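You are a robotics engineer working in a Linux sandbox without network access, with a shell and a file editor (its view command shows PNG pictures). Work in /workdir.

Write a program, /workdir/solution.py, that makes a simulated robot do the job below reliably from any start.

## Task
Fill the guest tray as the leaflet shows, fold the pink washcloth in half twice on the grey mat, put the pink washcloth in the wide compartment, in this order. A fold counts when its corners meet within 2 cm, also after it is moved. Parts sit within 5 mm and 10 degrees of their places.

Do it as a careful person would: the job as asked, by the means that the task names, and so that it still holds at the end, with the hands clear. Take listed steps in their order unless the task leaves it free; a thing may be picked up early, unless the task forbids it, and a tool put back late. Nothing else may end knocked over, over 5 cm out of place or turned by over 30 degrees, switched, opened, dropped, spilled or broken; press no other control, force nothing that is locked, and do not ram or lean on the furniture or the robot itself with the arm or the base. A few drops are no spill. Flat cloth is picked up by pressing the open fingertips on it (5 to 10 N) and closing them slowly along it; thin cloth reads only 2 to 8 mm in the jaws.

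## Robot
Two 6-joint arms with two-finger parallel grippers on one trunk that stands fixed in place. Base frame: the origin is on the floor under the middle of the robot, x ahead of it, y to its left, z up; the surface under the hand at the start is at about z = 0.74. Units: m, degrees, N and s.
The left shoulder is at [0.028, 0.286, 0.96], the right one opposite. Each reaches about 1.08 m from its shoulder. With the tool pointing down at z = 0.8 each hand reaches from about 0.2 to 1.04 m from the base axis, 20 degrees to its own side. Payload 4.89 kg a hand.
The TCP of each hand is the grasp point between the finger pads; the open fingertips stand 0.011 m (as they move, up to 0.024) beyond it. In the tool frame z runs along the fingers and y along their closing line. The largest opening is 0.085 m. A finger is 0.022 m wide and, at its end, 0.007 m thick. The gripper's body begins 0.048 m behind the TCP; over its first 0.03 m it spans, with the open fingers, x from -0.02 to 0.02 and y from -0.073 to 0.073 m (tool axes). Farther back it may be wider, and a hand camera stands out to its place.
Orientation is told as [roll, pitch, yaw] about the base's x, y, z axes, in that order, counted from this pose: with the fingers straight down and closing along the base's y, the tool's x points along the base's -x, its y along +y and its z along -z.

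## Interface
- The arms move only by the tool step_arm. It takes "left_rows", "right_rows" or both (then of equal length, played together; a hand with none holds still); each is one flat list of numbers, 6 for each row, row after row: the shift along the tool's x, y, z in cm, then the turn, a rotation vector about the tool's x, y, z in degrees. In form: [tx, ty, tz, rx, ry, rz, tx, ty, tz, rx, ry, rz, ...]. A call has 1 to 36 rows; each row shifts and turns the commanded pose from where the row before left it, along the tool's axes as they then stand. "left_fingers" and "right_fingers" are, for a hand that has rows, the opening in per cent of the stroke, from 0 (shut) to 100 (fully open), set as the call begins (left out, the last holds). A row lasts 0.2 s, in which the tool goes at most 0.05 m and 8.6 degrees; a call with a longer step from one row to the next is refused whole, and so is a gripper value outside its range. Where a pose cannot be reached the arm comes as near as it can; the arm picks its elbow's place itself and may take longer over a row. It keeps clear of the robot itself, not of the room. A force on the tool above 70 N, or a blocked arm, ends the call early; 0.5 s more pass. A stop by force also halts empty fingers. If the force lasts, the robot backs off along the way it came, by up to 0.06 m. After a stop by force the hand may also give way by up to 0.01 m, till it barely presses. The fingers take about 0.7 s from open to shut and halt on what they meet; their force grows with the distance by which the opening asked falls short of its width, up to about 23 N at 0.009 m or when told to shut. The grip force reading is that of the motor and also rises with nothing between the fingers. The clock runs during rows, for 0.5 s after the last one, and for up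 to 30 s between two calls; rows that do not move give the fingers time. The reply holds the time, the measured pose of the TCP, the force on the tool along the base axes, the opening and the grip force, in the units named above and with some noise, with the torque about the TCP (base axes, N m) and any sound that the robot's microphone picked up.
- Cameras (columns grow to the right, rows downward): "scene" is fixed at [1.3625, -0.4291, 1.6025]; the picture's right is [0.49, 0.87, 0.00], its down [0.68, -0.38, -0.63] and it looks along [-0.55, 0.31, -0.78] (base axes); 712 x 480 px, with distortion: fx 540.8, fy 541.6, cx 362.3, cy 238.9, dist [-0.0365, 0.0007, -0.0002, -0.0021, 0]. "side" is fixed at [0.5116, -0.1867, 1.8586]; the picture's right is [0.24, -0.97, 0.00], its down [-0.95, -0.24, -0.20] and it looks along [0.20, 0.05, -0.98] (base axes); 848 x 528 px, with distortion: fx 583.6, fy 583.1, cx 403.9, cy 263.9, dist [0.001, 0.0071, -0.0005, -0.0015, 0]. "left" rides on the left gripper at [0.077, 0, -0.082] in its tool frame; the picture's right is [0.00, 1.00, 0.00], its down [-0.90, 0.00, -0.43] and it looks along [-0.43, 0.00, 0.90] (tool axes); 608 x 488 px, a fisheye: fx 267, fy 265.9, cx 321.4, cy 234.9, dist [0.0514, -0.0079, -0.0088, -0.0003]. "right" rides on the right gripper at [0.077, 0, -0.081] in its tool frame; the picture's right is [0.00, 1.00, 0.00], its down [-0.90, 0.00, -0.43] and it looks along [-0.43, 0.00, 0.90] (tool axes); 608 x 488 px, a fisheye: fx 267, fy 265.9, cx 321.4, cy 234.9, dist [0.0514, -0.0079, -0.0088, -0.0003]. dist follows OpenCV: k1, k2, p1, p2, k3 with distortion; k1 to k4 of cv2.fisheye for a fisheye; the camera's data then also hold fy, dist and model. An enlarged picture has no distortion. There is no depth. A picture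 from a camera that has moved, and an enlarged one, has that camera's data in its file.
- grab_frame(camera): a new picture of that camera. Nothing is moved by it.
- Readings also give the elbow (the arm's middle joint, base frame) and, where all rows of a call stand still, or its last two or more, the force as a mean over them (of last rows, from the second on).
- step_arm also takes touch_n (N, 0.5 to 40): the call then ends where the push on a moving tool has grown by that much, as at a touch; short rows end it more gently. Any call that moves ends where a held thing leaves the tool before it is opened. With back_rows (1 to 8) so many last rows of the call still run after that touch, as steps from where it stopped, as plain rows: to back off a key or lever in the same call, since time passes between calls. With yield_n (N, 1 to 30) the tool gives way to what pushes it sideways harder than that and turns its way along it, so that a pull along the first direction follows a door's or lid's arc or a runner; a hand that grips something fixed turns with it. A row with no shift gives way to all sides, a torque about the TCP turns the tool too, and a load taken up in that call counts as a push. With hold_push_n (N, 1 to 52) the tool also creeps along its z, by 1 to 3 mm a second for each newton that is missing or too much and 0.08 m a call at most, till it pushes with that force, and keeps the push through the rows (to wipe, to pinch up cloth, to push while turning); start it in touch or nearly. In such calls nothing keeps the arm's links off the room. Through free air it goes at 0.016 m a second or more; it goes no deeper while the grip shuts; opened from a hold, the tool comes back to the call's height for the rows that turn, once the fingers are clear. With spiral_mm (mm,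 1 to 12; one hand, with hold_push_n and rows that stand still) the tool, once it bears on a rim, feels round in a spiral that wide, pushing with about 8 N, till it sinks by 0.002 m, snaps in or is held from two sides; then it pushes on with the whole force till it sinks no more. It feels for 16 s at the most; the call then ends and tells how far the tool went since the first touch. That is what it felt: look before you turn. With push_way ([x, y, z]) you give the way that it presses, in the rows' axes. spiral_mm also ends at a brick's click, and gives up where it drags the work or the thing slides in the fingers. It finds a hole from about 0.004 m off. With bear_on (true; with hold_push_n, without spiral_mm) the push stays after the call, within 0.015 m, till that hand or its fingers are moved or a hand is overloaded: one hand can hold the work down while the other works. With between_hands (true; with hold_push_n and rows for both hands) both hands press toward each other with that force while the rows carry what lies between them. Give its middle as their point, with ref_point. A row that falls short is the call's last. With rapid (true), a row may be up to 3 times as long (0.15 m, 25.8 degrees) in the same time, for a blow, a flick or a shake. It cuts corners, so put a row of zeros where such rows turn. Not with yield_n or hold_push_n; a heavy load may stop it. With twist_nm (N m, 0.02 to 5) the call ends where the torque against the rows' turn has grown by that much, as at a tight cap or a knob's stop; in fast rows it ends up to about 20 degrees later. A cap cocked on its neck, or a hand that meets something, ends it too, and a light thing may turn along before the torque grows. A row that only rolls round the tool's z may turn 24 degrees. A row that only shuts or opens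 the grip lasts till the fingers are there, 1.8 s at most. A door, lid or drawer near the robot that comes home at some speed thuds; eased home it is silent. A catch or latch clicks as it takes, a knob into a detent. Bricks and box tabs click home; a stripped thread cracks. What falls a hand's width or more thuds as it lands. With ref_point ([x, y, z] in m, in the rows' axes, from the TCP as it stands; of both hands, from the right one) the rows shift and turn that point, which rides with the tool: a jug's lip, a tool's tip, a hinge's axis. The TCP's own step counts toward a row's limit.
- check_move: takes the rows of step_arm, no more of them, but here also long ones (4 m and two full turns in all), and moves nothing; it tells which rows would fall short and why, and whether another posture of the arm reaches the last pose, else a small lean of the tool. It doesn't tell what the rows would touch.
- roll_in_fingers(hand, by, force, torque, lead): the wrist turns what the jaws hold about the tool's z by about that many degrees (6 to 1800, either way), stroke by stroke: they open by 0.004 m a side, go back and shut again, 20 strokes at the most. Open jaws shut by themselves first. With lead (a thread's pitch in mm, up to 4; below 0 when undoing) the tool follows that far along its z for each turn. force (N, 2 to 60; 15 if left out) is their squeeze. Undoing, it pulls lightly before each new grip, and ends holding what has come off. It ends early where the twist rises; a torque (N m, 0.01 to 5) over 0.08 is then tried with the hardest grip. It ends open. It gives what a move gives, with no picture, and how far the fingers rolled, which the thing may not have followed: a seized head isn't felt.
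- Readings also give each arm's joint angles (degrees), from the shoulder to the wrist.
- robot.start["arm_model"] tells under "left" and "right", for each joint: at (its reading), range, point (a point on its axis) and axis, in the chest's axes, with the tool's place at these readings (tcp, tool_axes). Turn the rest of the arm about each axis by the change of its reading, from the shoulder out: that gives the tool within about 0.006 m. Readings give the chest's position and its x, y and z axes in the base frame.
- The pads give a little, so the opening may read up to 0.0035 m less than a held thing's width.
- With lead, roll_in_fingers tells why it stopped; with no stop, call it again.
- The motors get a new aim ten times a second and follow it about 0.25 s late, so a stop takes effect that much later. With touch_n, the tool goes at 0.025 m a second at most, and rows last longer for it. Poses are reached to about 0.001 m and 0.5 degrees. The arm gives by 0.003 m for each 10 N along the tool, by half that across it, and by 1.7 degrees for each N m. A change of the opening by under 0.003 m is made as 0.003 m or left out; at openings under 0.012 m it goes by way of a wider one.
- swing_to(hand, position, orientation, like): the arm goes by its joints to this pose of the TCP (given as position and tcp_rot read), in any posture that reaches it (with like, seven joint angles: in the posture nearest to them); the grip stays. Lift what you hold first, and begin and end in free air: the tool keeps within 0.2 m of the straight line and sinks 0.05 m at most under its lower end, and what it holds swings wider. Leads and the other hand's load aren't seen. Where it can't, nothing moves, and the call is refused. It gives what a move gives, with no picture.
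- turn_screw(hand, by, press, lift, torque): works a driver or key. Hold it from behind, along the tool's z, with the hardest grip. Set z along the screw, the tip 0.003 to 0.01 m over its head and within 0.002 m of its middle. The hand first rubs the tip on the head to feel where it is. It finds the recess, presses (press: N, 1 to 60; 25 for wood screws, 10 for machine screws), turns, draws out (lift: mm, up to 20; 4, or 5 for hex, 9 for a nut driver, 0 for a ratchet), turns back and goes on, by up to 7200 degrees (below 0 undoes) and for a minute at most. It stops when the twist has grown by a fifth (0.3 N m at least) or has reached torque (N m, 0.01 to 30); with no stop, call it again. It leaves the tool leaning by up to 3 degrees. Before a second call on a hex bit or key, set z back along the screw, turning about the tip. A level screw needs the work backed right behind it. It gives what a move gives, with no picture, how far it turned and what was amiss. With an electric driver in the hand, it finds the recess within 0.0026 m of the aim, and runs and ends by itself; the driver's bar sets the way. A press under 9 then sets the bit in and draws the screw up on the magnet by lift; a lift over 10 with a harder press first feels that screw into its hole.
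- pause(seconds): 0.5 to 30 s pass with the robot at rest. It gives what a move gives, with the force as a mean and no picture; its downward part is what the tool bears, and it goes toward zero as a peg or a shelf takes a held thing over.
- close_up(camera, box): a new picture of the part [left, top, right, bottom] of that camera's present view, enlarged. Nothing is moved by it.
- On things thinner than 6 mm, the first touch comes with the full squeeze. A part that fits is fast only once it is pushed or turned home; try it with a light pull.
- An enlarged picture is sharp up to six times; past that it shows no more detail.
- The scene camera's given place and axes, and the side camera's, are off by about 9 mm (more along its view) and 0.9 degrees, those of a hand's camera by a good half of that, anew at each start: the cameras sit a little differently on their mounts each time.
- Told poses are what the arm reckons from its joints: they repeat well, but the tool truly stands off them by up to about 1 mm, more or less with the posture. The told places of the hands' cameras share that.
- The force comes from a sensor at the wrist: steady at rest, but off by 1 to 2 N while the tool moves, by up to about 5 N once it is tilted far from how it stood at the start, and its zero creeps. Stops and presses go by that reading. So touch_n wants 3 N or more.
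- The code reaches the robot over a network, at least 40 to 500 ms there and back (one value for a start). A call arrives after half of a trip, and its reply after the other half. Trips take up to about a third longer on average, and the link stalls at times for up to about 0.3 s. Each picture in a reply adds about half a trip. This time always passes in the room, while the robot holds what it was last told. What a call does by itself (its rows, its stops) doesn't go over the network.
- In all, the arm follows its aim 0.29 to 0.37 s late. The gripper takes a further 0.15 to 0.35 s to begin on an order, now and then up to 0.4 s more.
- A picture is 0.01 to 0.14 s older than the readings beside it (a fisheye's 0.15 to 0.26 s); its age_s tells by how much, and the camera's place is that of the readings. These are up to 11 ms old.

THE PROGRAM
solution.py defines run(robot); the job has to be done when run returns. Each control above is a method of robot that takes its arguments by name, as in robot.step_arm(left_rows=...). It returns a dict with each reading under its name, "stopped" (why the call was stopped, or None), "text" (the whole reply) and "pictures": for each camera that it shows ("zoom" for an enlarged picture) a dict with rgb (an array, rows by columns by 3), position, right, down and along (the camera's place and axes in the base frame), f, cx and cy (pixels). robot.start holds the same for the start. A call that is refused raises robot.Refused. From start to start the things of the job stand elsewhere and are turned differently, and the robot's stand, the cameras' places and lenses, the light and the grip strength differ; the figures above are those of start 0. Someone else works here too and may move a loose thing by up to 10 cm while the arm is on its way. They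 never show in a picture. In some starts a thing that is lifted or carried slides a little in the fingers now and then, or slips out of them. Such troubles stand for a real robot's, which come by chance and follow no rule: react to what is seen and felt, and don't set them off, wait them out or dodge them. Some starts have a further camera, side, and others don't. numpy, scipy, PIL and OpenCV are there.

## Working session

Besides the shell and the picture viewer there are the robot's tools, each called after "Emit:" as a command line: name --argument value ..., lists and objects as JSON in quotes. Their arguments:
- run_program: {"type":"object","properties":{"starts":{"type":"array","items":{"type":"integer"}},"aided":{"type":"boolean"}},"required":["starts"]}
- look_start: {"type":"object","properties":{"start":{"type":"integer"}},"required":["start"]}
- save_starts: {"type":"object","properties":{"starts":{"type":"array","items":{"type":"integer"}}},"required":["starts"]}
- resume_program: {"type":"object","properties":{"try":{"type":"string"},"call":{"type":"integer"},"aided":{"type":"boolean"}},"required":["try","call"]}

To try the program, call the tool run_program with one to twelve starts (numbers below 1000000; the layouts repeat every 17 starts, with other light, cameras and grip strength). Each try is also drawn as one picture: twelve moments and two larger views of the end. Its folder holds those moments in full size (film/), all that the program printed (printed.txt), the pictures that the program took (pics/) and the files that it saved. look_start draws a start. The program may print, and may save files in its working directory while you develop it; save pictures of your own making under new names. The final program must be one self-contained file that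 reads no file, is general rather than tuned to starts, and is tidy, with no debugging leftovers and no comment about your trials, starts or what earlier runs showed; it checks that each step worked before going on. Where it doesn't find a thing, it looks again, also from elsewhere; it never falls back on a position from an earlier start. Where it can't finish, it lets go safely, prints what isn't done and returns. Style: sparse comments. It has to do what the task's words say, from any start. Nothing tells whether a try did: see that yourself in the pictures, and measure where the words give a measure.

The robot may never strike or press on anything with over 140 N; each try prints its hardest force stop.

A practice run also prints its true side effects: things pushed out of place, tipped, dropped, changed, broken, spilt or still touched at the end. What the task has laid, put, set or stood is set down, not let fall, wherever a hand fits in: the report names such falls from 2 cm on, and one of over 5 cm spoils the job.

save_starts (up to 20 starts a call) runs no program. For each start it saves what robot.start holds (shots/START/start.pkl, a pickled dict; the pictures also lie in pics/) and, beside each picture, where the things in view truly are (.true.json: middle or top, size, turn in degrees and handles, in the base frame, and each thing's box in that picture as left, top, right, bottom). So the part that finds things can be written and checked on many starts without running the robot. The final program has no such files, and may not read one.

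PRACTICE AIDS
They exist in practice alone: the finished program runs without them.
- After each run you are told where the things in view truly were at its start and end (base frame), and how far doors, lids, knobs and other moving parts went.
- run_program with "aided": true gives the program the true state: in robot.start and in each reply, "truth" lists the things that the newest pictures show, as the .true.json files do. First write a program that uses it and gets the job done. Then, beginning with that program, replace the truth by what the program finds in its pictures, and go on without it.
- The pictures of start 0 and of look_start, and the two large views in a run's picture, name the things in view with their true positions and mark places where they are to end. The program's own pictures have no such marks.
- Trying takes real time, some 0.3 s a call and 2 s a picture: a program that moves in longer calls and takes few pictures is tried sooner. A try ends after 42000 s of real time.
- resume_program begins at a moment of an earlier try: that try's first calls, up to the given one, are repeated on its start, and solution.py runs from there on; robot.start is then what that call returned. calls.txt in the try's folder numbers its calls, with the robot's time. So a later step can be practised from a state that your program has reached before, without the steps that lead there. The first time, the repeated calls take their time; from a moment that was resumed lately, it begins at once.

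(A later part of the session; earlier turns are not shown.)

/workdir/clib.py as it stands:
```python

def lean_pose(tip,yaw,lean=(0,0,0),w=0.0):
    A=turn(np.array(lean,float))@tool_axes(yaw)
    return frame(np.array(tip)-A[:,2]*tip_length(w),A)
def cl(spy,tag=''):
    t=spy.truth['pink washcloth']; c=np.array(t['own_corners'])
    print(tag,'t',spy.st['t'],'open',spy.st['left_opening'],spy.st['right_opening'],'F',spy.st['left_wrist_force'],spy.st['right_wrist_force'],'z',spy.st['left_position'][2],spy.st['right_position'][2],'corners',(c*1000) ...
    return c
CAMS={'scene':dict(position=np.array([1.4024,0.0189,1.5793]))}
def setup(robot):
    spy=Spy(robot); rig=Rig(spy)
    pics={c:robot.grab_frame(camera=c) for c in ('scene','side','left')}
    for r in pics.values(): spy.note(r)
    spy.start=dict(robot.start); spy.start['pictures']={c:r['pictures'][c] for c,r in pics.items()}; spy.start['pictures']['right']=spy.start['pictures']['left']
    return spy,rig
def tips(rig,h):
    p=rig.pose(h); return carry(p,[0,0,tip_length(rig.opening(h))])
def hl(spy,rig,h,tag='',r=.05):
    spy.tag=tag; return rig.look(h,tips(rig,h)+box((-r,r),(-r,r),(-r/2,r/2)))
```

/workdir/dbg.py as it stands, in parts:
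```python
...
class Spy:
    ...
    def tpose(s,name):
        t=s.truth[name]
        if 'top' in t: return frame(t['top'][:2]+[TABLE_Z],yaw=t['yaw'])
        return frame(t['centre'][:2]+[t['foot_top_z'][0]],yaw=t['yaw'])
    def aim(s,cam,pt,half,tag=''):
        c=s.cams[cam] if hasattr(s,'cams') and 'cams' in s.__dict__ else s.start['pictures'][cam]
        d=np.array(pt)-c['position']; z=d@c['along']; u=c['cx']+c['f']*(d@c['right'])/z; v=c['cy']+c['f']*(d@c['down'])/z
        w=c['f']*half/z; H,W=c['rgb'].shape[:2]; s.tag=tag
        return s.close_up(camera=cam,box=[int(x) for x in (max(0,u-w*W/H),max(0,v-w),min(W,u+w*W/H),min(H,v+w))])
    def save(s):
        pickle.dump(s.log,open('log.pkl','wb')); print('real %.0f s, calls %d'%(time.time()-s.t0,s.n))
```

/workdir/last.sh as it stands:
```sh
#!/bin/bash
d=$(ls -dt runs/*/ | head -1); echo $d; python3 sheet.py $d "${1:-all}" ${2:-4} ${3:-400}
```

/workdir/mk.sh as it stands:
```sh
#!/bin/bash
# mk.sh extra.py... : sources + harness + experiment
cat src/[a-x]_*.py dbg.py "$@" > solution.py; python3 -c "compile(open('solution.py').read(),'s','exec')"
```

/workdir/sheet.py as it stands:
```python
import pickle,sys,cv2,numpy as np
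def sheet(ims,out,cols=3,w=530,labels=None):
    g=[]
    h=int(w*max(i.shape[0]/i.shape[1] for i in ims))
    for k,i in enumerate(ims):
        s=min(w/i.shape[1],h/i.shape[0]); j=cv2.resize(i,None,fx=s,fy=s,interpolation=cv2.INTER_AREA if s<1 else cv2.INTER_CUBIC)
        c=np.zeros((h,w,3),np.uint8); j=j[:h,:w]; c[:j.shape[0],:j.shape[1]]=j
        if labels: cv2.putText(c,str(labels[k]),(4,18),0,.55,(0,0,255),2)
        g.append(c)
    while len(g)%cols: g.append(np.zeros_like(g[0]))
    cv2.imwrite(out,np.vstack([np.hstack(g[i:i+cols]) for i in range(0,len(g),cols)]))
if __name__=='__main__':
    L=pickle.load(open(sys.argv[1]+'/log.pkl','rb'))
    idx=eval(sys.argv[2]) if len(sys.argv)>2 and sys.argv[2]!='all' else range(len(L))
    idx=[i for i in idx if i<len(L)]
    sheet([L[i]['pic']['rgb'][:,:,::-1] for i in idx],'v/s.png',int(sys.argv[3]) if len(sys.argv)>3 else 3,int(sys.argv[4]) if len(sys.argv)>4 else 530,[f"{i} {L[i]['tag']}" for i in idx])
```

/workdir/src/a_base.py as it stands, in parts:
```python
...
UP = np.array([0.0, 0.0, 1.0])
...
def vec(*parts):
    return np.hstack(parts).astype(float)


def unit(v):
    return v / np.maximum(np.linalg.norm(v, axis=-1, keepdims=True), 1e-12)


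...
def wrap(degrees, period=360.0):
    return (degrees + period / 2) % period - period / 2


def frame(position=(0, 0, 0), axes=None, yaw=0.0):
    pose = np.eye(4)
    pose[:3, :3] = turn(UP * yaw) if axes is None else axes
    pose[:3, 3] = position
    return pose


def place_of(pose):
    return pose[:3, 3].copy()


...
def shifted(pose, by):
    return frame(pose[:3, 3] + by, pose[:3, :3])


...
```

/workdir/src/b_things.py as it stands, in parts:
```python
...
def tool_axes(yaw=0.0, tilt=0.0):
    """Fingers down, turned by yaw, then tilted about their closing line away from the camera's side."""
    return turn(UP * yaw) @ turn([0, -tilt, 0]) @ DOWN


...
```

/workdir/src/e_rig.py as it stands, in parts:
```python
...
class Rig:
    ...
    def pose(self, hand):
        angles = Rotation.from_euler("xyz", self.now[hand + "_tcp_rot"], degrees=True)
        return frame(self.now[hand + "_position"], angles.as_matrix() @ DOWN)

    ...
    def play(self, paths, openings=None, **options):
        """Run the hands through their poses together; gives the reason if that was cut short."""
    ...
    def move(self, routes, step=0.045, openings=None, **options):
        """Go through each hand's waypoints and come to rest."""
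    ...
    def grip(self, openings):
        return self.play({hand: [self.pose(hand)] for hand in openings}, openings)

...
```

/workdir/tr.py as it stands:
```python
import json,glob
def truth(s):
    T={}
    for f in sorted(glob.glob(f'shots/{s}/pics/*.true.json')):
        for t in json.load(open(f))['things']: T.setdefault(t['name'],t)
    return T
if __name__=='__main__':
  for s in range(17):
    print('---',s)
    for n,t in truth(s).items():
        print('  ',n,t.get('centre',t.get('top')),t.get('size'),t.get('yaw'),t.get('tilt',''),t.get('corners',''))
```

```bash
cd /workdir && cat runs/009_start8/printed.txt; ./last.sh "range(3,20)" 3 520
```

```text
 t 92.3 open 0.0752 0.0851 F [0.3, 0.8, 0.4] [-0.2, 0.2, 0.2] z 0.9 0.9 corners [[745, 312, 746], [751, 53, 746], [1014, 56, 746], [1007, 316, 746]] 0.749 1.0
press t 100.4 open 0.0403 0.0403 F [-1.4, 0.2, 6.9] [-2.0, -0.9, 8.1] z 0.7674 0.7663 corners [[745, 312, 746], [752, 53, 746], [1014, 56, 746], [1007, 316, 746]] 0.749 1.0
close t 103.2 open 0.0046 0.0046 F [5.0, 0.0, 7.2] [5.4, 0.2, 7.3] z 0.7701 0.7686 corners [[759, 311, 746], [767, 54, 748], [1003, 58, 746], [992, 317, 747]] 0.759 0.98
dragged t 106.6 open 0.0046 0.0046 F [0.6, -0.1, -0.1] [-0.3, 0.4, -0.1] z 0.8807 0.8802 corners [[697, 307, 857], [698, 57, 860], [885, 48, 746], [885, 307, 746]] 0.871 0.79
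over t 110.4 open 0.0046 0.0046 F [-0.4, 0.2, 0.1] [-0.1, 0.0, 0.6] z 0.7879 0.7879 corners [[849, 307, 764], [849, 56, 767], [885, 48, 746], [885, 307, 746]] 0.779 0.53
open t 112.1 open 0.0403 0.0403 F [-0.3, 0.2, 0.1] [0.0, 0.0, 0.3] z 0.788 0.7879 corners [[864, 303, 779], [865, 61, 777], [885, 48, 746], [885, 307, 746]] 0.779 0.53
away t 118.8 open 0.0403 0.0403 F [0.7, -0.1, 0.7] [0.7, 0.6, 0.0] z 0.8502 0.919 corners [[885, 306, 760], [884, 57, 760], [885, 48, 746], [885, 307, 746]] 0.761 0.53
CALL 12
press t 124.5 open 0.0455 0.0403 F [-2.5, 1.2, 7.1] [0.3, 0.6, -0.2] z 0.7685 0.9191 corners [[885, 307, 760], [884, 57, 760], [885, 48, 746], [885, 307, 746]] 0.761 0.53
close t 127.4 open 0.0077 0.0403 F [0.1, 0.1, 7.9] [-0.3, 0.3, 0.3] z 0.7729 0.9191 corners [[870, 303, 787], [885, 67, 760], [885, 48, 746], [883, 308, 749]] 0.787 0.49
top t 131.4 open 0.0049 0.0403 F [-0.1, 0.7, -0.1] [-0.2, 0.0, -0.2] z 0.8797 0.919 corners [[866, 169, 890], [886, 69, 760], [885, 48, 746], [884, 191, 862]] 0.89 0.31
over t 135.1 open 0.0049 0.0403 F [-0.2, 0.8, 0.2] [-0.7, 0.6, -0.6] z 0.8024 0.9188 corners [[870, 75, 813], [888, 69, 757], [885, 48, 746], [883, 76, 780]] 0.814 0.27
open t 137.3 open 0.0448 0.0403 F [-0.1, 0.6, 0.3] [-0.6, 0.3, -0.5] z 0.8024 0.9188 corners [[883, 50, 800], [889, 69, 756], [885, 48, 746], [884, 71, 769]] 0.809 0.27
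away t 139.7 open 0.0448 0.0403 F [-0.2, 0.6, -0.4] [-0.6, 0.1, -0.3] z 0.8837 0.9188 corners [[883, 28, 743], [889, 69, 756], [885, 48, 746], [884, 71, 765]] 0.807 0.3
real 478 s, calls 23
runs/009_start8/
```

View /workdir/v/s.png

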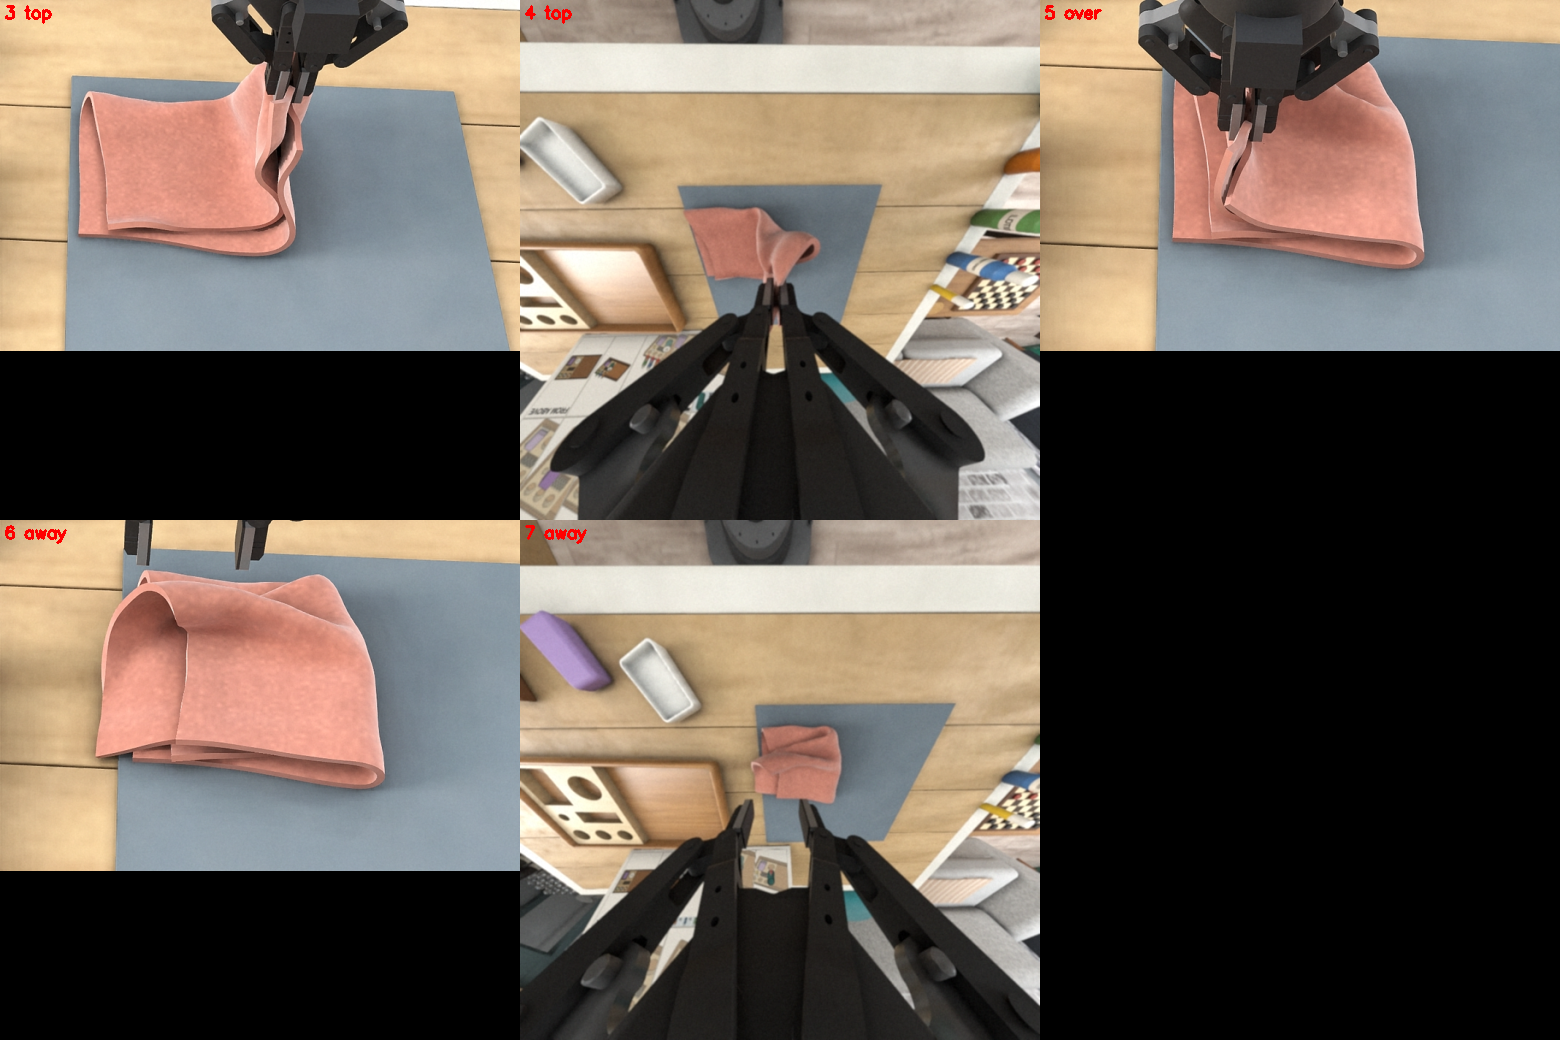

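```bash
cd /workdir && cat >> clib.py <<'E'
def pinch(spy,rig,h,edge,out,depth=.034,w=.045,lean=8,steps=4,share=1.0,push=7,z=.747,flip=False,hover=.012):
    out=unit(vec(out[0],out[1],0)); yaw=wrap(np.degrees(np.arctan2(out[1],out[0]))-90,180)+(180 if flip else 0)
    L=np.cross(UP,out)*lean
    c=vec(edge[0],edge[1],z)-out*(depth-w/2)
    p=lean_pose(c,yaw,L,w)
    rig.move({h:[shifted(p,UP*.045),shifted(p,UP*hover)]},openings={h:w})
    rig.play({h:[rig.pose(h)]*8},hold_push_n=push); cl(spy,'press')
    ws=list(np.linspace(w,.008,steps+1))
    for a,b in zip(ws,ws[1:]):
        q=shifted(rig.pose(h),-out*share*(a-b)/2)
        rig.play({h:[q,q]},{h:0 if b<.0081 else b},hold_push_n=push); cl(spy,'step')
    rig.play({h:[rig.pose(h)]*2},{h:0},hold_push_n=push); cl(spy,'shut')
    return yaw,L
def cl(spy,tag=''):
    t=spy.truth['pink washcloth']; c=np.array(t['own_corners'])
    d=np.linalg.norm(c[:,None,:2]-c[None,:,:2],axis=2).max()
    print('%-7s'%tag,'t%.0f'%spy.st['t'],'w %.1f %.1f'%(1e3*spy.st['left_opening'],1e3*spy.st['right_opening']),'F',spy.st['left_wrist_force'],spy.st['right_wrist_force'],'z',spy.st['left_position'][2],spy.st['right_position'][2],' '.join('(%d %d %d)'%tuple(x) for x in (c*1000).round()),t['top_z'],t['lies_open'],'spread %d'%(d*1e3) if d<.1 else '')
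    return c
E
cat > c4.py <<'E'
def run(robot):
    spy,rig=setup(robot); c=cl(spy)
    x=(c[0,0]+c[3,0])/2-.06; y=(c[0,1]+c[3,1])/2; yr=(c[1,1]+c[2,1])/2
    pinch(spy,rig,'left',(x,y),(0,1)); spy.aim('scene',(.84,.28,.77),.05,'shut'); hl(spy,rig,'left','shut')
    A=lambda y,z,l=0: lean_pose((x,y,z),0,(-l,0,0),0)
    rig.move({'left':[A(y-.05,.80,4),A(yr+.135,.86)]},step=.025); cl(spy,'top'); spy.aim('scene',(.82,.18,.81),.1,'top')
    rig.move({'left':[A(yr+.034,.778,10)]},step=.025); cl(spy,'over'); spy.aim('scene',(.82,.12,.77),.1,'over')
    rig.grip({'left':.045}); cl(spy,'open')
    rig.move({'left':[A(yr+.02,.86)]},step=.025); cl(spy,'away'); spy.aim('scene',(.82,.12,.77),.1,'away'); hl(spy,rig,'left','away',.1)
    spy.save()
E
./mk.sh clib.py c4.py; pip list 2>/dev/null | head -30
```

```text
(no output)
```

Emit:
resume_program --try "009_start8" --call 45 --aided true

```text
start 8: the program ran to its end; ended at 147 s after 20 calls; force stops 0; side effects: none; picture: runs/010_start8/film.png
truly, at the start (base frame, m): guest tray middle [0.918, -0.223, 0.754], turned -92.0 degrees; travel shampoo bottle middle [0.621, 0.12, 0.781], turned 113.0 degrees; travel conditioner bottle middle [0.627, 0.25, 0.781], turned -33.0 degrees; travel lotion bottle middle [0.68, 0.143, 0.781], turned 32.0 degrees; nail brush middle [0.683, -0.293, 0.754], turned -7.0 degrees; lip balm middle [0.787, 0.379, 0.768], turned 23.0 degrees; rinsing cup middle [0.655, 0.028, 0.778], turned -124.0 degrees; soap dish middle [0.71, -0.08, 0.751], turned -65.0 degrees; guest soap middle [0.678, -0.185, 0.751], turned -71.0 degrees; cup lid middle [0.742, -0.428, 0.753], turned -1.0 degrees; pink washcloth middle [0.884, 0.182, 0.746], its own corners [[0.745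, 0.312, 0.746], [0.751, 0.053, 0.746], [1.014, 0.056, 0.746], [1.007, 0.316, 0.746]], 100% lying open; grey mat top [0.885, 0.195, 0.743], turned -90.0 degrees; wide compartment top [0.92, -0.147, 0.746], turned -92.0 degrees
truly, at the end (base frame, m): guest tray middle [0.918, -0.223, 0.754], turned -92.0 degrees; travel shampoo bottle middle [0.704, 0.54, 0.781], turned 114.0 degrees; travel conditioner bottle middle [0.856, 0.541, 0.781], turned -33.0 degrees; travel lotion bottle middle [0.78, 0.54, 0.781], turned 32.0 degrees; nail brush middle [0.683, -0.293, 0.754], turned -7.0 degrees; lip balm middle [0.929, 0.54, 0.768], turned 23.0 degrees; rinsing cup middle [0.629, 0.54, 0.778], turned -125.0 degrees; soap dish middle [0.71, -0.08, 0.751], turned -65.0 degrees; guest soap middle [0.678, -0.185, 0.751], turned -71.0 degrees; cup lid middle [0.742, -0.428, 0.753], turned -1.0 degrees; pink washcloth middle [0.824, 0.108, 0.756], its own corners [[0.884, 0.035, 0.754], [0.887, 0.057, 0.752], [0.885, 0.048, 0.746], [0.883, 0.049, 0.763]], 28% lying open; grey mat top [0.885, 0.195, 0.743], turned -90.0 degrees; wide compartment top [0.92, -0.147, 0.746], turned -92.0 degrees; leaflet middle [1.15, -0.106, 0.873], turned -89.0 degrees
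        t119 w 40.3 40.3 F [0.7, -0.1, 0.7] [0.7, 0.6, 0.0] z 0.8503 0.9186 (885 306 760) (884 57 760) (885 48 746) (885 307 746) 0.761 0.53 
press   t126 w 45.1 40.3 F [-0.2, 0.6, 6.2] [0.4, 0.4, -0.2] z 0.7686 0.9186 (885 307 760) (884 57 760) (885 48 746) (885 307 746) 0.761 0.53 
step    t127 w 37.1 40.3 F [-1.5, 4.7, 7.0] [0.2, 0.5, -0.2] z 0.7692 0.9187 (885 307 759) (884 57 760) (885 48 746) (885 307 746) 0.761 0.53 
step    t129 w 26.9 40.3 F [-0.7, 2.4, 6.9] [0.2, 0.7, 0.3] z 0.7698 0.9187 (883 307 761) (884 57 760) (885 48 746) (884 308 746) 0.761 0.53 
step    t130 w 17.8 40.3 F [-0.5, 0.4, 8.6] [0.0, 0.5, 0.2] z 0.7711 0.9187 (882 297 777) (884 57 760) (885 48 746) (874 300 768) 0.777 0.51 
step    t133 w 8.8 40.3 F [-0.2, -0.3, 7.6] [0.4, 0.4, 0.1] z 0.7719 0.9187 (876 284 788) (884 57 760) (885 48 746) (870 292 778) 0.788 0.5 
shut    t134 w 8.8 40.3 F [-0.2, -0.3, 7.6] [0.2, 0.8, 0.0] z 0.7719 0.9187 (876 284 788) (884 57 760) (885 48 746) (870 292 778) 0.788 0.5 
top     t139 w 8.0 40.3 F [0.0, 0.6, -0.1] [0.1, 0.8, 0.0] z 0.8804 0.9184 (875 161 885) (884 57 761) (885 48 746) (861 223 871) 0.885 0.33 
over    t142 w 8.0 40.3 F [-0.9, 0.5, 0.2] [0.1, 0.7, -0.3] z 0.8018 0.9184 (879 70 809) (885 57 759) (885 48 746) (870 96 808) 0.809 0.26 spread 50
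open    t144 w 45.1 40.3 F [-0.6, 0.1, 0.1] [-0.3, 0.7, -0.2] z 0.802 0.9184 (882 52 793) (886 57 757) (885 48 746) (878 62 792) 0.794 0.26 spread 15
away    t146 w 45.1 40.3 F [-0.4, 0.2, -0.4] [-0.1, 1.0, -0.5] z 0.8842 0.9184 (884 35 754) (887 57 752) (885 48 746) (883 49 763) 0.776 0.28 spread 22
real 171 s, calls 17
```

```bash
cd /workdir && ./last.sh "range(0,20)" 3 520
```

```text
runs/010_start8/
```

View /workdir/v/s.png

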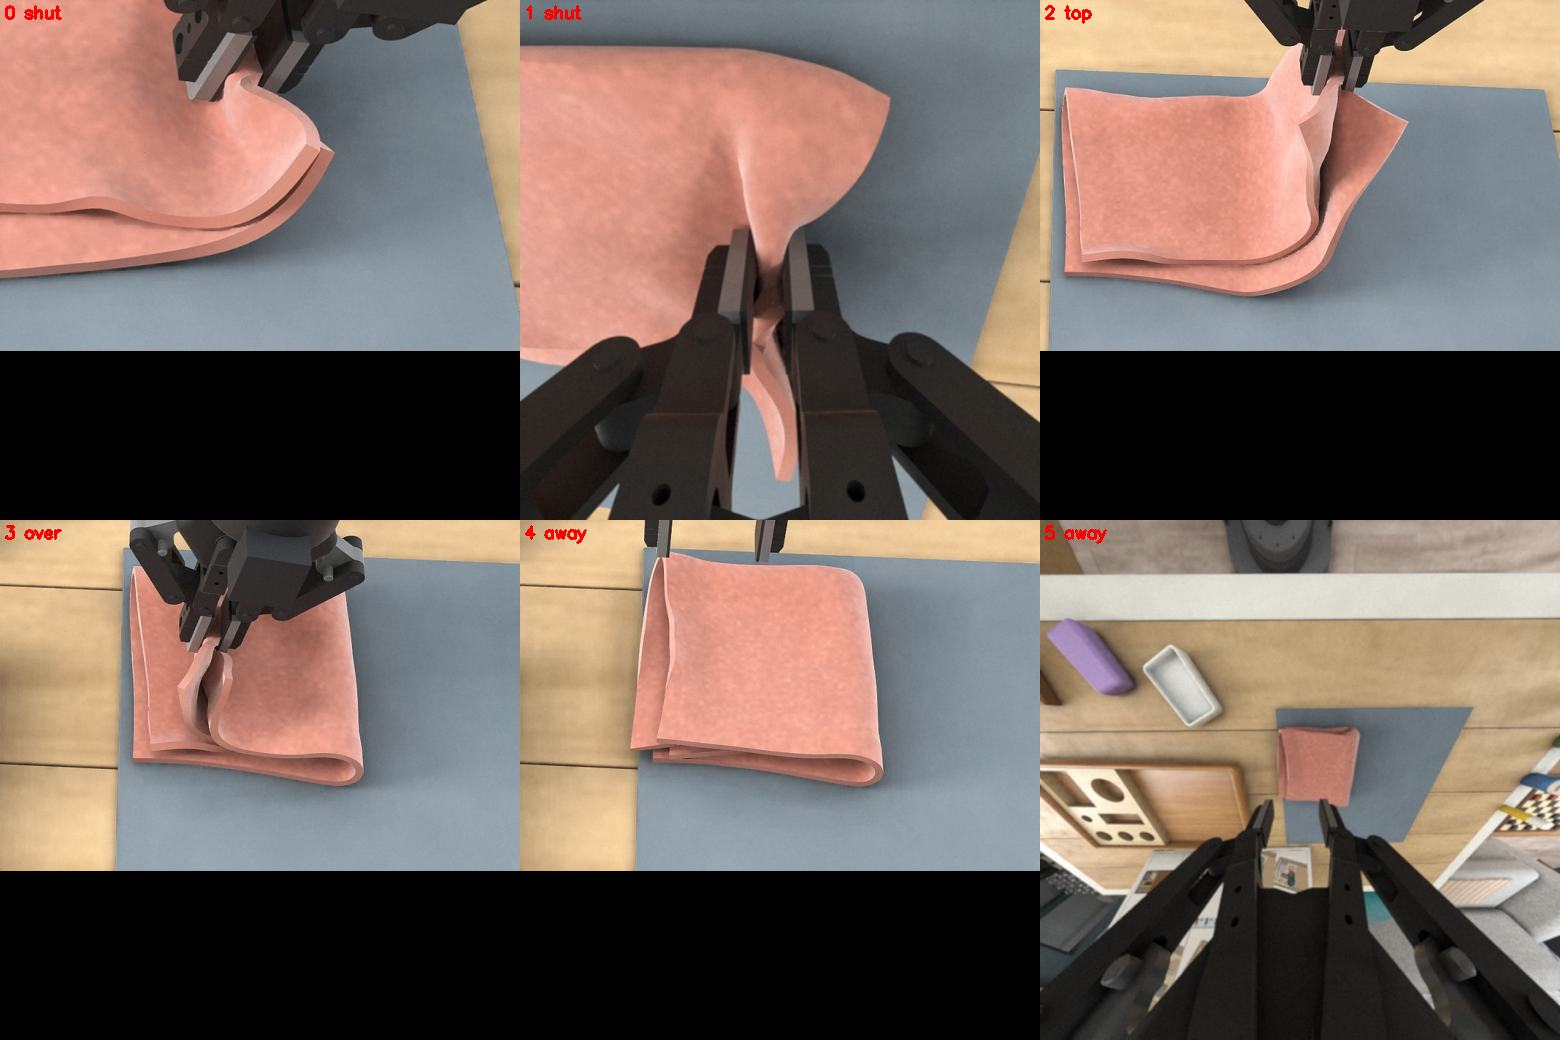

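```bash
cd /workdir && tail -4 runs/010_start8/calls.txt
cat > c5.py <<'E'
def run(robot):
    spy,rig=setup(robot); c=cl(spy); h='right'
    rig.move({'left':[frame((.7,.4,.95),tool_axes(0))]})
    x=.835; y=.045
    rig.move({h:[frame((x,y,.9),tool_axes(0))]})
    pinch(spy,rig,h,(x,y),(0,-1),depth=.045,w=.062,lean=12,steps=5,z=.750,hover=.02); spy.aim('scene',(.84,.08,.77),.06,'shut'); hl(spy,rig,h,'shut')
    A=lambda y,z,l=0: lean_pose((x,y,z),0,(l,0,0),0)
    rig.move({h:[A(y+.07,.83,8),A(y+.11,.91,0)]},step=.025); cl(spy,'up'); spy.aim('scene',(x,.15,.85),.1,'up'); hl(spy,rig,h,'up',.08)
    m=place_of(spy.tpose('wide compartment'))
    B=lambda dx,z,l: lean_pose((m[0]+dx,m[1],z),-90,(0,-l,0),0)
    rig.move({h:[B(.05,.90,20)]},step=.03); cl(spy,'there'); spy.aim('scene',(m[0]+.05,m[1],.83),.12,'there')
    rig.move({h:[B(.045,.855,20),B(0,.82,20),B(-.025,.762,20)]},step=.02); cl(spy,'down'); spy.aim('scene',(m[0],m[1],.77),.11,'down')
    rig.grip({h:.05}); cl(spy,'open')
    rig.move({h:[B(-.06,.85,20)]},step=.025); cl(spy,'away'); spy.aim('scene',(m[0],m[1],.77),.11,'away'); hl(spy,rig,h,'away',.14)
    spy.save()
E
./mk.sh clib.py c5.py
```

```text
62 143.9 s step_arm
63 146.3 s step_arm
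64 146.6 s close_up
65 147.1 s close_up
```

Emit:
resume_program --try "010_start8" --call 63 --aided true

```text
start 8: the program ran to its end; ended at 189 s after 26 calls; force stops 0; side effects: none; picture: runs/011_start8/film.png
truly, at the start (base frame, m): guest tray middle [0.918, -0.223, 0.754], turned -92.0 degrees; travel shampoo bottle middle [0.621, 0.12, 0.781], turned 113.0 degrees; travel conditioner bottle middle [0.627, 0.25, 0.781], turned -33.0 degrees; travel lotion bottle middle [0.68, 0.143, 0.781], turned 32.0 degrees; nail brush middle [0.683, -0.293, 0.754], turned -7.0 degrees; lip balm middle [0.787, 0.379, 0.768], turned 23.0 degrees; rinsing cup middle [0.655, 0.028, 0.778], turned -124.0 degrees; soap dish middle [0.71, -0.08, 0.751], turned -65.0 degrees; guest soap middle [0.678, -0.185, 0.751], turned -71.0 degrees; cup lid middle [0.742, -0.428, 0.753], turned -1.0 degrees; pink washcloth middle [0.884, 0.182, 0.746], its own corners [[0.745, 0.312, 0.746], [0.751, 0.053, 0.746], [1.014, 0.056, 0.746], [1.007, 0.316, 0.746]], 100% lying open; grey mat top [0.885, 0.195, 0.743], turned -90.0 degrees; wide compartment top [0.92, -0.147, 0.746], turned -92.0 degrees
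truly, at the end (base frame, m): guest tray middle [0.918, -0.223, 0.754], turned -92.0 degrees; travel shampoo bottle middle [0.704, 0.54, 0.781], turned 114.0 degrees; travel conditioner bottle middle [0.856, 0.541, 0.781], turned -33.0 degrees; travel lotion bottle middle [0.78, 0.54, 0.781], turned 32.0 degrees; nail brush middle [0.683, -0.293, 0.754], turned -7.0 degrees; lip balm middle [0.929, 0.54, 0.768], turned 23.0 degrees; rinsing cup middle [0.629, 0.54, 0.778], turned -125.0 degrees; soap dish middle [0.71, -0.08, 0.751], turned -65.0 degrees; guest soap middle [0.678, -0.185, 0.751], turned -71.0 degrees; cup lid middle [0.742, -0.428, 0.753], turned -1.0 degrees; pink washcloth middle [0.825, 0.115, 0.756], its own corners [[0.886, 0.047, 0.758], [0.886, 0.056, 0.752], [0.886, 0.048, 0.746], [0.892, 0.069, 0.764]], 28% lying open; grey mat top [0.885, 0.195, 0.743], turned -90.0 degrees; wide compartment top [0.92, -0.147, 0.746], turned -92.0 degrees; leaflet middle [1.15, -0.106, 0.873], turned -89.0 degrees
        t146 w 45.1 40.3 F [-0.4, 0.2, -0.4] [-0.1, 1.0, -0.5] z 0.8844 0.9184 (884 35 754) (887 57 752) (885 48 746) (883 49 763) 0.776 0.28 spread 22
press   t159 w 45.1 62.3 F [0.2, 0.0, 0.4] [-0.2, -0.8, 2.0] z 0.9494 0.7664 (883 36 752) (887 57 753) (885 48 746) (882 50 765) 0.776 0.28 spread 21
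step    t160 w 45.1 54.2 F [-0.3, -0.4, 0.4] [-2.0, -7.5, 2.4] z 0.9495 0.767 (883 37 750) (887 57 753) (885 48 746) (881 50 767) 0.777 0.27 spread 20
step    t162 w 45.1 50.4 F [-0.2, 0.1, 0.2] [-7.6, -24.5, 5.1] z 0.9498 0.7669 (883 38 750) (887 57 753) (885 48 746) (882 50 767) 0.777 0.27 spread 19
step    t164 w 45.1 50.8 F [0.1, -0.2, 0.2] [-12.0, -36.9, 1.9] z 0.9499 0.7667 (883 38 750) (887 57 753) (885 48 746) (881 51 767) 0.777 0.27 spread 19
step    t166 w 45.1 55.6 F [0.1, 0.0, 0.1] [-7.4, -39.6, -1.9] z 0.9497 0.7661 (883 38 749) (887 57 753) (885 48 746) (882 50 767) 0.777 0.27 spread 19
step    t168 w 45.1 66.1 F [-0.2, 0.0, 0.3] [-7.0, -41.6, -5.7] z 0.9497 0.7646 (883 37 751) (887 57 752) (885 48 746) (883 49 765) 0.777 0.27 spread 20
shut    t169 w 45.1 67.9 F [0.2, -0.2, 0.0] [-9.9, -42.0, -3.3] z 0.9498 0.7646 (883 37 751) (887 57 752) (885 48 746) (882 50 765) 0.777 0.27 spread 20
   [13] stopped: stopped in row 5 (right hand): the held thing left the tool; the commanded pose is now the measured one
up      t172 w 45.1 5.6 F [0.1, -0.1, 0.3] [0.0, 0.6, 0.0] z 0.9493 0.8411 (886 47 758) (886 56 752) (886 48 746) (892 69 764) 0.779 0.28 spread 22
there   t178 w 45.1 0.0 F [0.3, -0.1, 0.1] [0.3, 0.6, -0.3] z 0.9493 0.9222 (886 47 758) (886 56 752) (886 48 746) (892 69 764) 0.779 0.28 spread 22
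down    t183 w 45.1 0.0 F [0.0, 0.4, 0.3] [0.3, -0.1, 0.5] z 0.9493 0.7845 (886 47 758) (886 56 752) (886 48 746) (892 69 764) 0.779 0.28 spread 22
open    t185 w 45.1 50.0 F [0.3, 0.2, 0.1] [0.4, -0.2, 0.4] z 0.9493 0.7847 (886 47 758) (886 56 752) (886 48 746) (892 69 764) 0.779 0.28 spread 22
away    t187 w 45.1 50.0 F [0.2, -0.1, 0.3] [-0.3, -0.6, -0.8] z 0.9493 0.873 (886 47 758) (886 56 752) (886 48 746) (892 69 764) 0.779 0.28 spread 22
real 187 s, calls 23
```

```bash
cd /workdir && ./last.sh "range(0,20)" 3 520
```

```text
runs/011_start8/
```

View /workdir/v/s.png

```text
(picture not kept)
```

```bash
cd /workdir
python3 -c "
from tr import *
import numpy as np
for s in range(17):
    T=truth(s); m=np.array(T['grey mat']['top']); c=np.array(T['pink washcloth']['own_corners'])-m
    t=T['guest tray']
    print(s,m[:2],T['grey mat']['yaw'],(c[:,:2]*1000).round().astype(int).tolist(),'tray',t['centre'][:2],t['yaw'])
"
cat > c6.py <<'E'
def run(robot):
    spy,rig=setup(robot); c=cl(spy)
    x=(c[0,0]+c[3,0])/2-.06; y=(c[0,1]+c[3,1])/2
    pinch(spy,rig,'left',(x,y),(0,1))
    A=lambda y,z,l=0: lean_pose((x,y,z),0,(-l,0,0),0)
    rig.move({'left':[A(y,.762,8)]},step=.02); c=cl(spy,'drag'); yr=(c[1,1]+c[2,1])/2
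    rig.move({'left':[A(y-.03,.815,4),A(yr+.135,.86)]},step=.025); c=cl(spy,'top'); yr=(c[1,1]+c[2,1])/2
    rig.move({'left':[A(yr+.039,.778,10)]},step=.025); cl(spy,'over')
    rig.grip({'left':.045}); cl(spy,'open')
    rig.move({'left':[A(yr+.02,.86),frame((.7,.4,.95),tool_axes(0))]},step=.04); c=cl(spy,'away'); spy.aim('scene',(.82,.15,.77),.1,'away')
    print('CALL',spy.n+3)
    h='right'; x=c[2,0]-.05; y=c[:,1].min()+.005
    rig.move({h:[frame((x,y,.9),tool_axes(0))]})
    pinch(spy,rig,h,(x,y),(0,-1),depth=.048,w=.062,lean=12,steps=5,z=.750,hover=.016); spy.aim('scene',(.84,y+.04,.77),.06,'shut'); hl(spy,rig,h,'shut')
    A=lambda y,z,l=0: lean_pose((x,y,z),0,(l,0,0),0)
    if rig.move({h:[A(y+.07,.83,8),A(y+.11,.91,0)]},step=.025): spy.save(); return
    cl(spy,'up'); spy.aim('scene',(x,y+.11,.85),.1,'up')
    m=place_of(spy.tpose('wide compartment'))
    B=lambda dx,z,l: lean_pose((m[0]+dx,m[1],z),-90,(0,-l,0),0)
    rig.move({h:[B(.05,.90,20)]},step=.03); cl(spy,'there'); spy.aim('scene',(m[0]+.05,m[1],.83),.12,'there')
    rig.move({h:[B(.045,.855,20),B(0,.82,20),B(-.025,.762,20)]},step=.02); cl(spy,'down'); spy.aim('scene',(m[0],m[1],.77),.11,'down')
    rig.grip({h:.05}); cl(spy,'open')
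    rig.move({h:[B(-.06,.85,20)]},step=.025); cl(spy,'away'); spy.aim('scene',(m[0],m[1],.77),.11,'away'); hl(spy,rig,h,'away',.14)
    spy.save()
E
./mk.sh clib.py c6.py
```

```text
0 [0.885 0.145] -90.0 [[-148, 116], [-132, -144], [130, -132], [115, 128]] tray [0.858, -0.238] -85.0
1 [0.885 0.195] -90.0 [[-129, 121], [-129, -138], [134, -141], [133, 119]] tray [0.908, -0.192] -92.0
2 [0.935 0.095] -90.0 [[-132, 139], [-124, -120], [139, -115], [130, 145]] tray [0.912, -0.295] -91.0
3 [0.885 0.195] -90.0 [[-139, 128], [-129, -132], [134, -126], [124, 134]] tray [0.887, -0.214] -85.0
4 [0.885 0.195] -90.0 [[-139, 128], [-129, -132], [134, -126], [124, 134]] tray [0.892, -0.193] -84.0
5 [0.885 0.245] -90.0 [[-131, 114], [-119, -146], [143, -138], [132, 122]] tray [0.899, -0.142] -95.0
6 [0.885 0.195] -90.0 [[-139, 128], [-129, -132], [134, -126], [124, 134]] tray [0.903, -0.168] -89.0
7 [0.885 0.195] -90.0 [[-143, 116], [-131, -144], [131, -136], [120, 124]] tray [0.878, -0.219] -85.0
8 [0.885 0.195] -90.0 [[-140, 117], [-134, -142], [129, -139], [122, 121]] tray [0.918, -0.223] -92.0
9 [0.885 0.095] -90.0 [[-139, 128], [-129, -132], [134, -126], [124, 134]] tray [0.901, -0.317] -81.0
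10 [0.885 0.195] -90.0 [[-136, 130], [-118, -129], [144, -114], [126, 145]] tray [0.843, -0.342] 88.0
11 [0.885 0.145] -90.0 [[-133, 140], [-125, -120], [138, -115], [129, 144]] tray [0.905, -0.27] -88.0
12 [0.935 0.145] -90.0 [[-139, 128], [-129, -132], [134, -126], [124, 134]] tray [0.904, -0.24] 87.0
13 [0.885 0.195] -90.0 [[-139, 128], [-129, -132], [134, -126], [124, 134]] tray [0.879, -0.186] 86.0
14 [0.885 0.245] -90.0 [[-128, 142], [-116, -117], [147, -108], [134, 151]] tray [0.883, -0.198] -85.0
15 [0.935 0.245] -90.0 [[-131, 114], [-116, -145], [146, -134], [131, 126]] tray [0.92, -0.279] 72.0
16 [0.885 0.245] -90.0 [[-131, 120], [-123, -139], [140, -134], [131, 126]] tray [0.897, -0.133] -91.0
```

Emit:
resume_program --try "009_start8" --call 45 --aided true

```text
start 8: the program ran to its end; ended at 186 s after 37 calls; force stops 0; side effects: none; picture: runs/012_start8/film.png
truly, at the start (base frame, m): guest tray middle [0.918, -0.223, 0.754], turned -92.0 degrees; travel shampoo bottle middle [0.621, 0.12, 0.781], turned 113.0 degrees; travel conditioner bottle middle [0.627, 0.25, 0.781], turned -33.0 degrees; travel lotion bottle middle [0.68, 0.143, 0.781], turned 32.0 degrees; nail brush middle [0.683, -0.293, 0.754], turned -7.0 degrees; lip balm middle [0.787, 0.379, 0.768], turned 23.0 degrees; rinsing cup middle [0.655, 0.028, 0.778], turned -124.0 degrees; soap dish middle [0.71, -0.08, 0.751], turned -65.0 degrees; guest soap middle [0.678, -0.185, 0.751], turned -71.0 degrees; cup lid middle [0.742, -0.428, 0.753], turned -1.0 degrees; pink washcloth middle [0.884, 0.182, 0.746], its own corners [[0.745, 0.312, 0.746], [0.751, 0.053, 0.746], [1.014, 0.056, 0.746], [1.007, 0.316, 0.746]], 100% lying open; grey mat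 top [0.885, 0.195, 0.743], turned -90.0 degrees; wide compartment top [0.92, -0.147, 0.746], turned -92.0 degrees
truly, at the end (base frame, m): guest tray middle [0.918, -0.223, 0.754], turned -92.0 degrees; travel shampoo bottle middle [0.704, 0.54, 0.781], turned 114.0 degrees; travel conditioner bottle middle [0.856, 0.541, 0.781], turned -33.0 degrees; travel lotion bottle middle [0.78, 0.54, 0.781], turned 32.0 degrees; nail brush middle [0.683, -0.293, 0.754], turned -7.0 degrees; lip balm middle [0.929, 0.54, 0.768], turned 23.0 degrees; rinsing cup middle [0.629, 0.54, 0.778], turned -125.0 degrees; soap dish middle [0.71, -0.08, 0.751], turned -65.0 degrees; guest soap middle [0.678, -0.185, 0.751], turned -71.0 degrees; cup lid middle [0.742, -0.428, 0.753], turned -1.0 degrees; pink washcloth middle [0.901, -0.138, 0.76], its own corners [[0.843, -0.203, 0.76], [0.842, -0.2, 0.754], [0.839, -0.201, 0.749], [0.862, -0.205, 0.767]], 28% lying open; grey mat top [0.885, 0.195, 0.743], turned -90.0 degrees; wide compartment top [0.92, -0.147, 0.746], turned -92.0 degrees; leaflet middle [1.15, -0.106, 0.873], turned -89.0 degrees
785) 0.795 0.49 
top     t140 w 8.0 40.3 F [0.0, 0.2, -0.2] [-0.1, 0.7, -0.4] z 0.8845 0.9185 (879 212 895) (884 91 761) (886 81 746) (859 258 873) 0.895 0.34 
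over    t143 w 8.0 40.3 F [-0.7, 0.3, 0.2] [0.0, 0.7, 0.3] z 0.8015 0.9186 (882 128 811) (885 91 760) (886 81 746) (870 138 807) 0.811 0.27 spread 59
open    t144 w 45.1 40.3 F [-0.7, 0.4, -0.1] [-0.1, 0.7, 0.0] z 0.8016 0.9185 (885 92 792) (886 91 758) (886 81 746) (879 101 789) 0.792 0.27 spread 21
away    t149 w 45.1 40.3 F [0.0, 0.0, -0.4] [0.3, 0.8, 0.0] z 0.9492 0.9185 (886 75 756) (887 90 752) (886 81 746) (884 90 764) 0.779 0.28 spread 15
CALL 16
press   t157 w 45.1 62.6 F [-0.2, -0.2, 0.2] [-1.3, -2.2, 7.5] z 0.9494 0.7672 (885 76 756) (887 91 752) (886 81 746) (882 90 765) 0.778 0.28 spread 15
step    t159 w 45.1 52.2 F [-0.1, -0.1, 0.3] [-2.2, -3.1, 6.6] z 0.9495 0.7687 (885 77 756) (887 91 752) (886 81 746) (881 91 767) 0.778 0.28 spread 14
step    t161 w 45.1 40.3 F [-0.1, -0.3, 0.0] [-2.2, -0.7, 6.5] z 0.9494 0.7698 (881 78 758) (885 91 756) (882 82 748) (878 94 776) 0.779 0.26 spread 16
step    t163 w 45.1 30.4 F [-0.5, 0.2, -0.2] [-3.1, -1.5, 9.7] z 0.9495 0.7712 (878 85 772) (882 94 767) (876 85 749) (875 111 791) 0.791 0.25 spread 26
step    t165 w 45.1 20.3 F [0.0, -0.2, -0.1] [-1.0, -3.9, 10.4] z 0.9495 0.7736 (875 92 780) (879 100 776) (872 89 751) (876 126 795) 0.795 0.24 spread 37
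step    t167 w 45.1 13.6 F [0.0, -0.2, -0.1] [-0.1, -1.5, 7.5] z 0.9494 0.7758 (871 98 783) (876 106 780) (866 95 755) (876 134 798) 0.798 0.23 spread 40
shut    t168 w 45.1 13.6 F [-0.1, 0.2, -0.2] [-0.3, -1.4, 7.6] z 0.9494 0.7758 (871 98 783) (876 106 780) (866 95 755) (876 134 798) 0.798 0.23 spread 40
up      t171 w 45.1 12.9 F [-0.3, -0.3, 0.0] [0.0, 0.9, 0.1] z 0.9492 0.7937 (870 105 801) (875 113 797) (869 105 776) (873 143 816) 0.816 0.22 spread 38
there   t176 w 45.1 11.9 F [-0.3, -0.1, 0.0] [0.2, 0.5, -0.2] z 0.9492 0.9233 (936 -189 917) (944 -188 914) (943 -179 901) (972 -192 942) 0.942 0.14 spread 36
down    t181 w 45.1 11.9 F [0.1, -0.3, 0.1] [0.5, -0.4, 1.9] z 0.9493 0.7863 (863 -188 780) (870 -187 777) (868 -176 766) (895 -191 806) 0.806 0.21 spread 32
open    t183 w 45.1 50.0 F [0.0, -0.3, 0.0] [-0.1, 0.0, 0.3] z 0.9492 0.7854 (853 -195 780) (861 -193 776) (853 -180 764) (875 -199 794) 0.798 0.24 spread 29
away    t185 w 45.1 50.0 F [-0.1, -0.4, 0.2] [0.3, 0.3, -0.4] z 0.9492 0.8728 (843 -203 760) (842 -200 754) (839 -201 749) (862 -205 767) 0.783 0.28 spread 23
real 655 s, calls 34
```

```bash
cd /workdir && ./last.sh "range(0,20)" 4 400
```

```text
runs/012_start8/
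```

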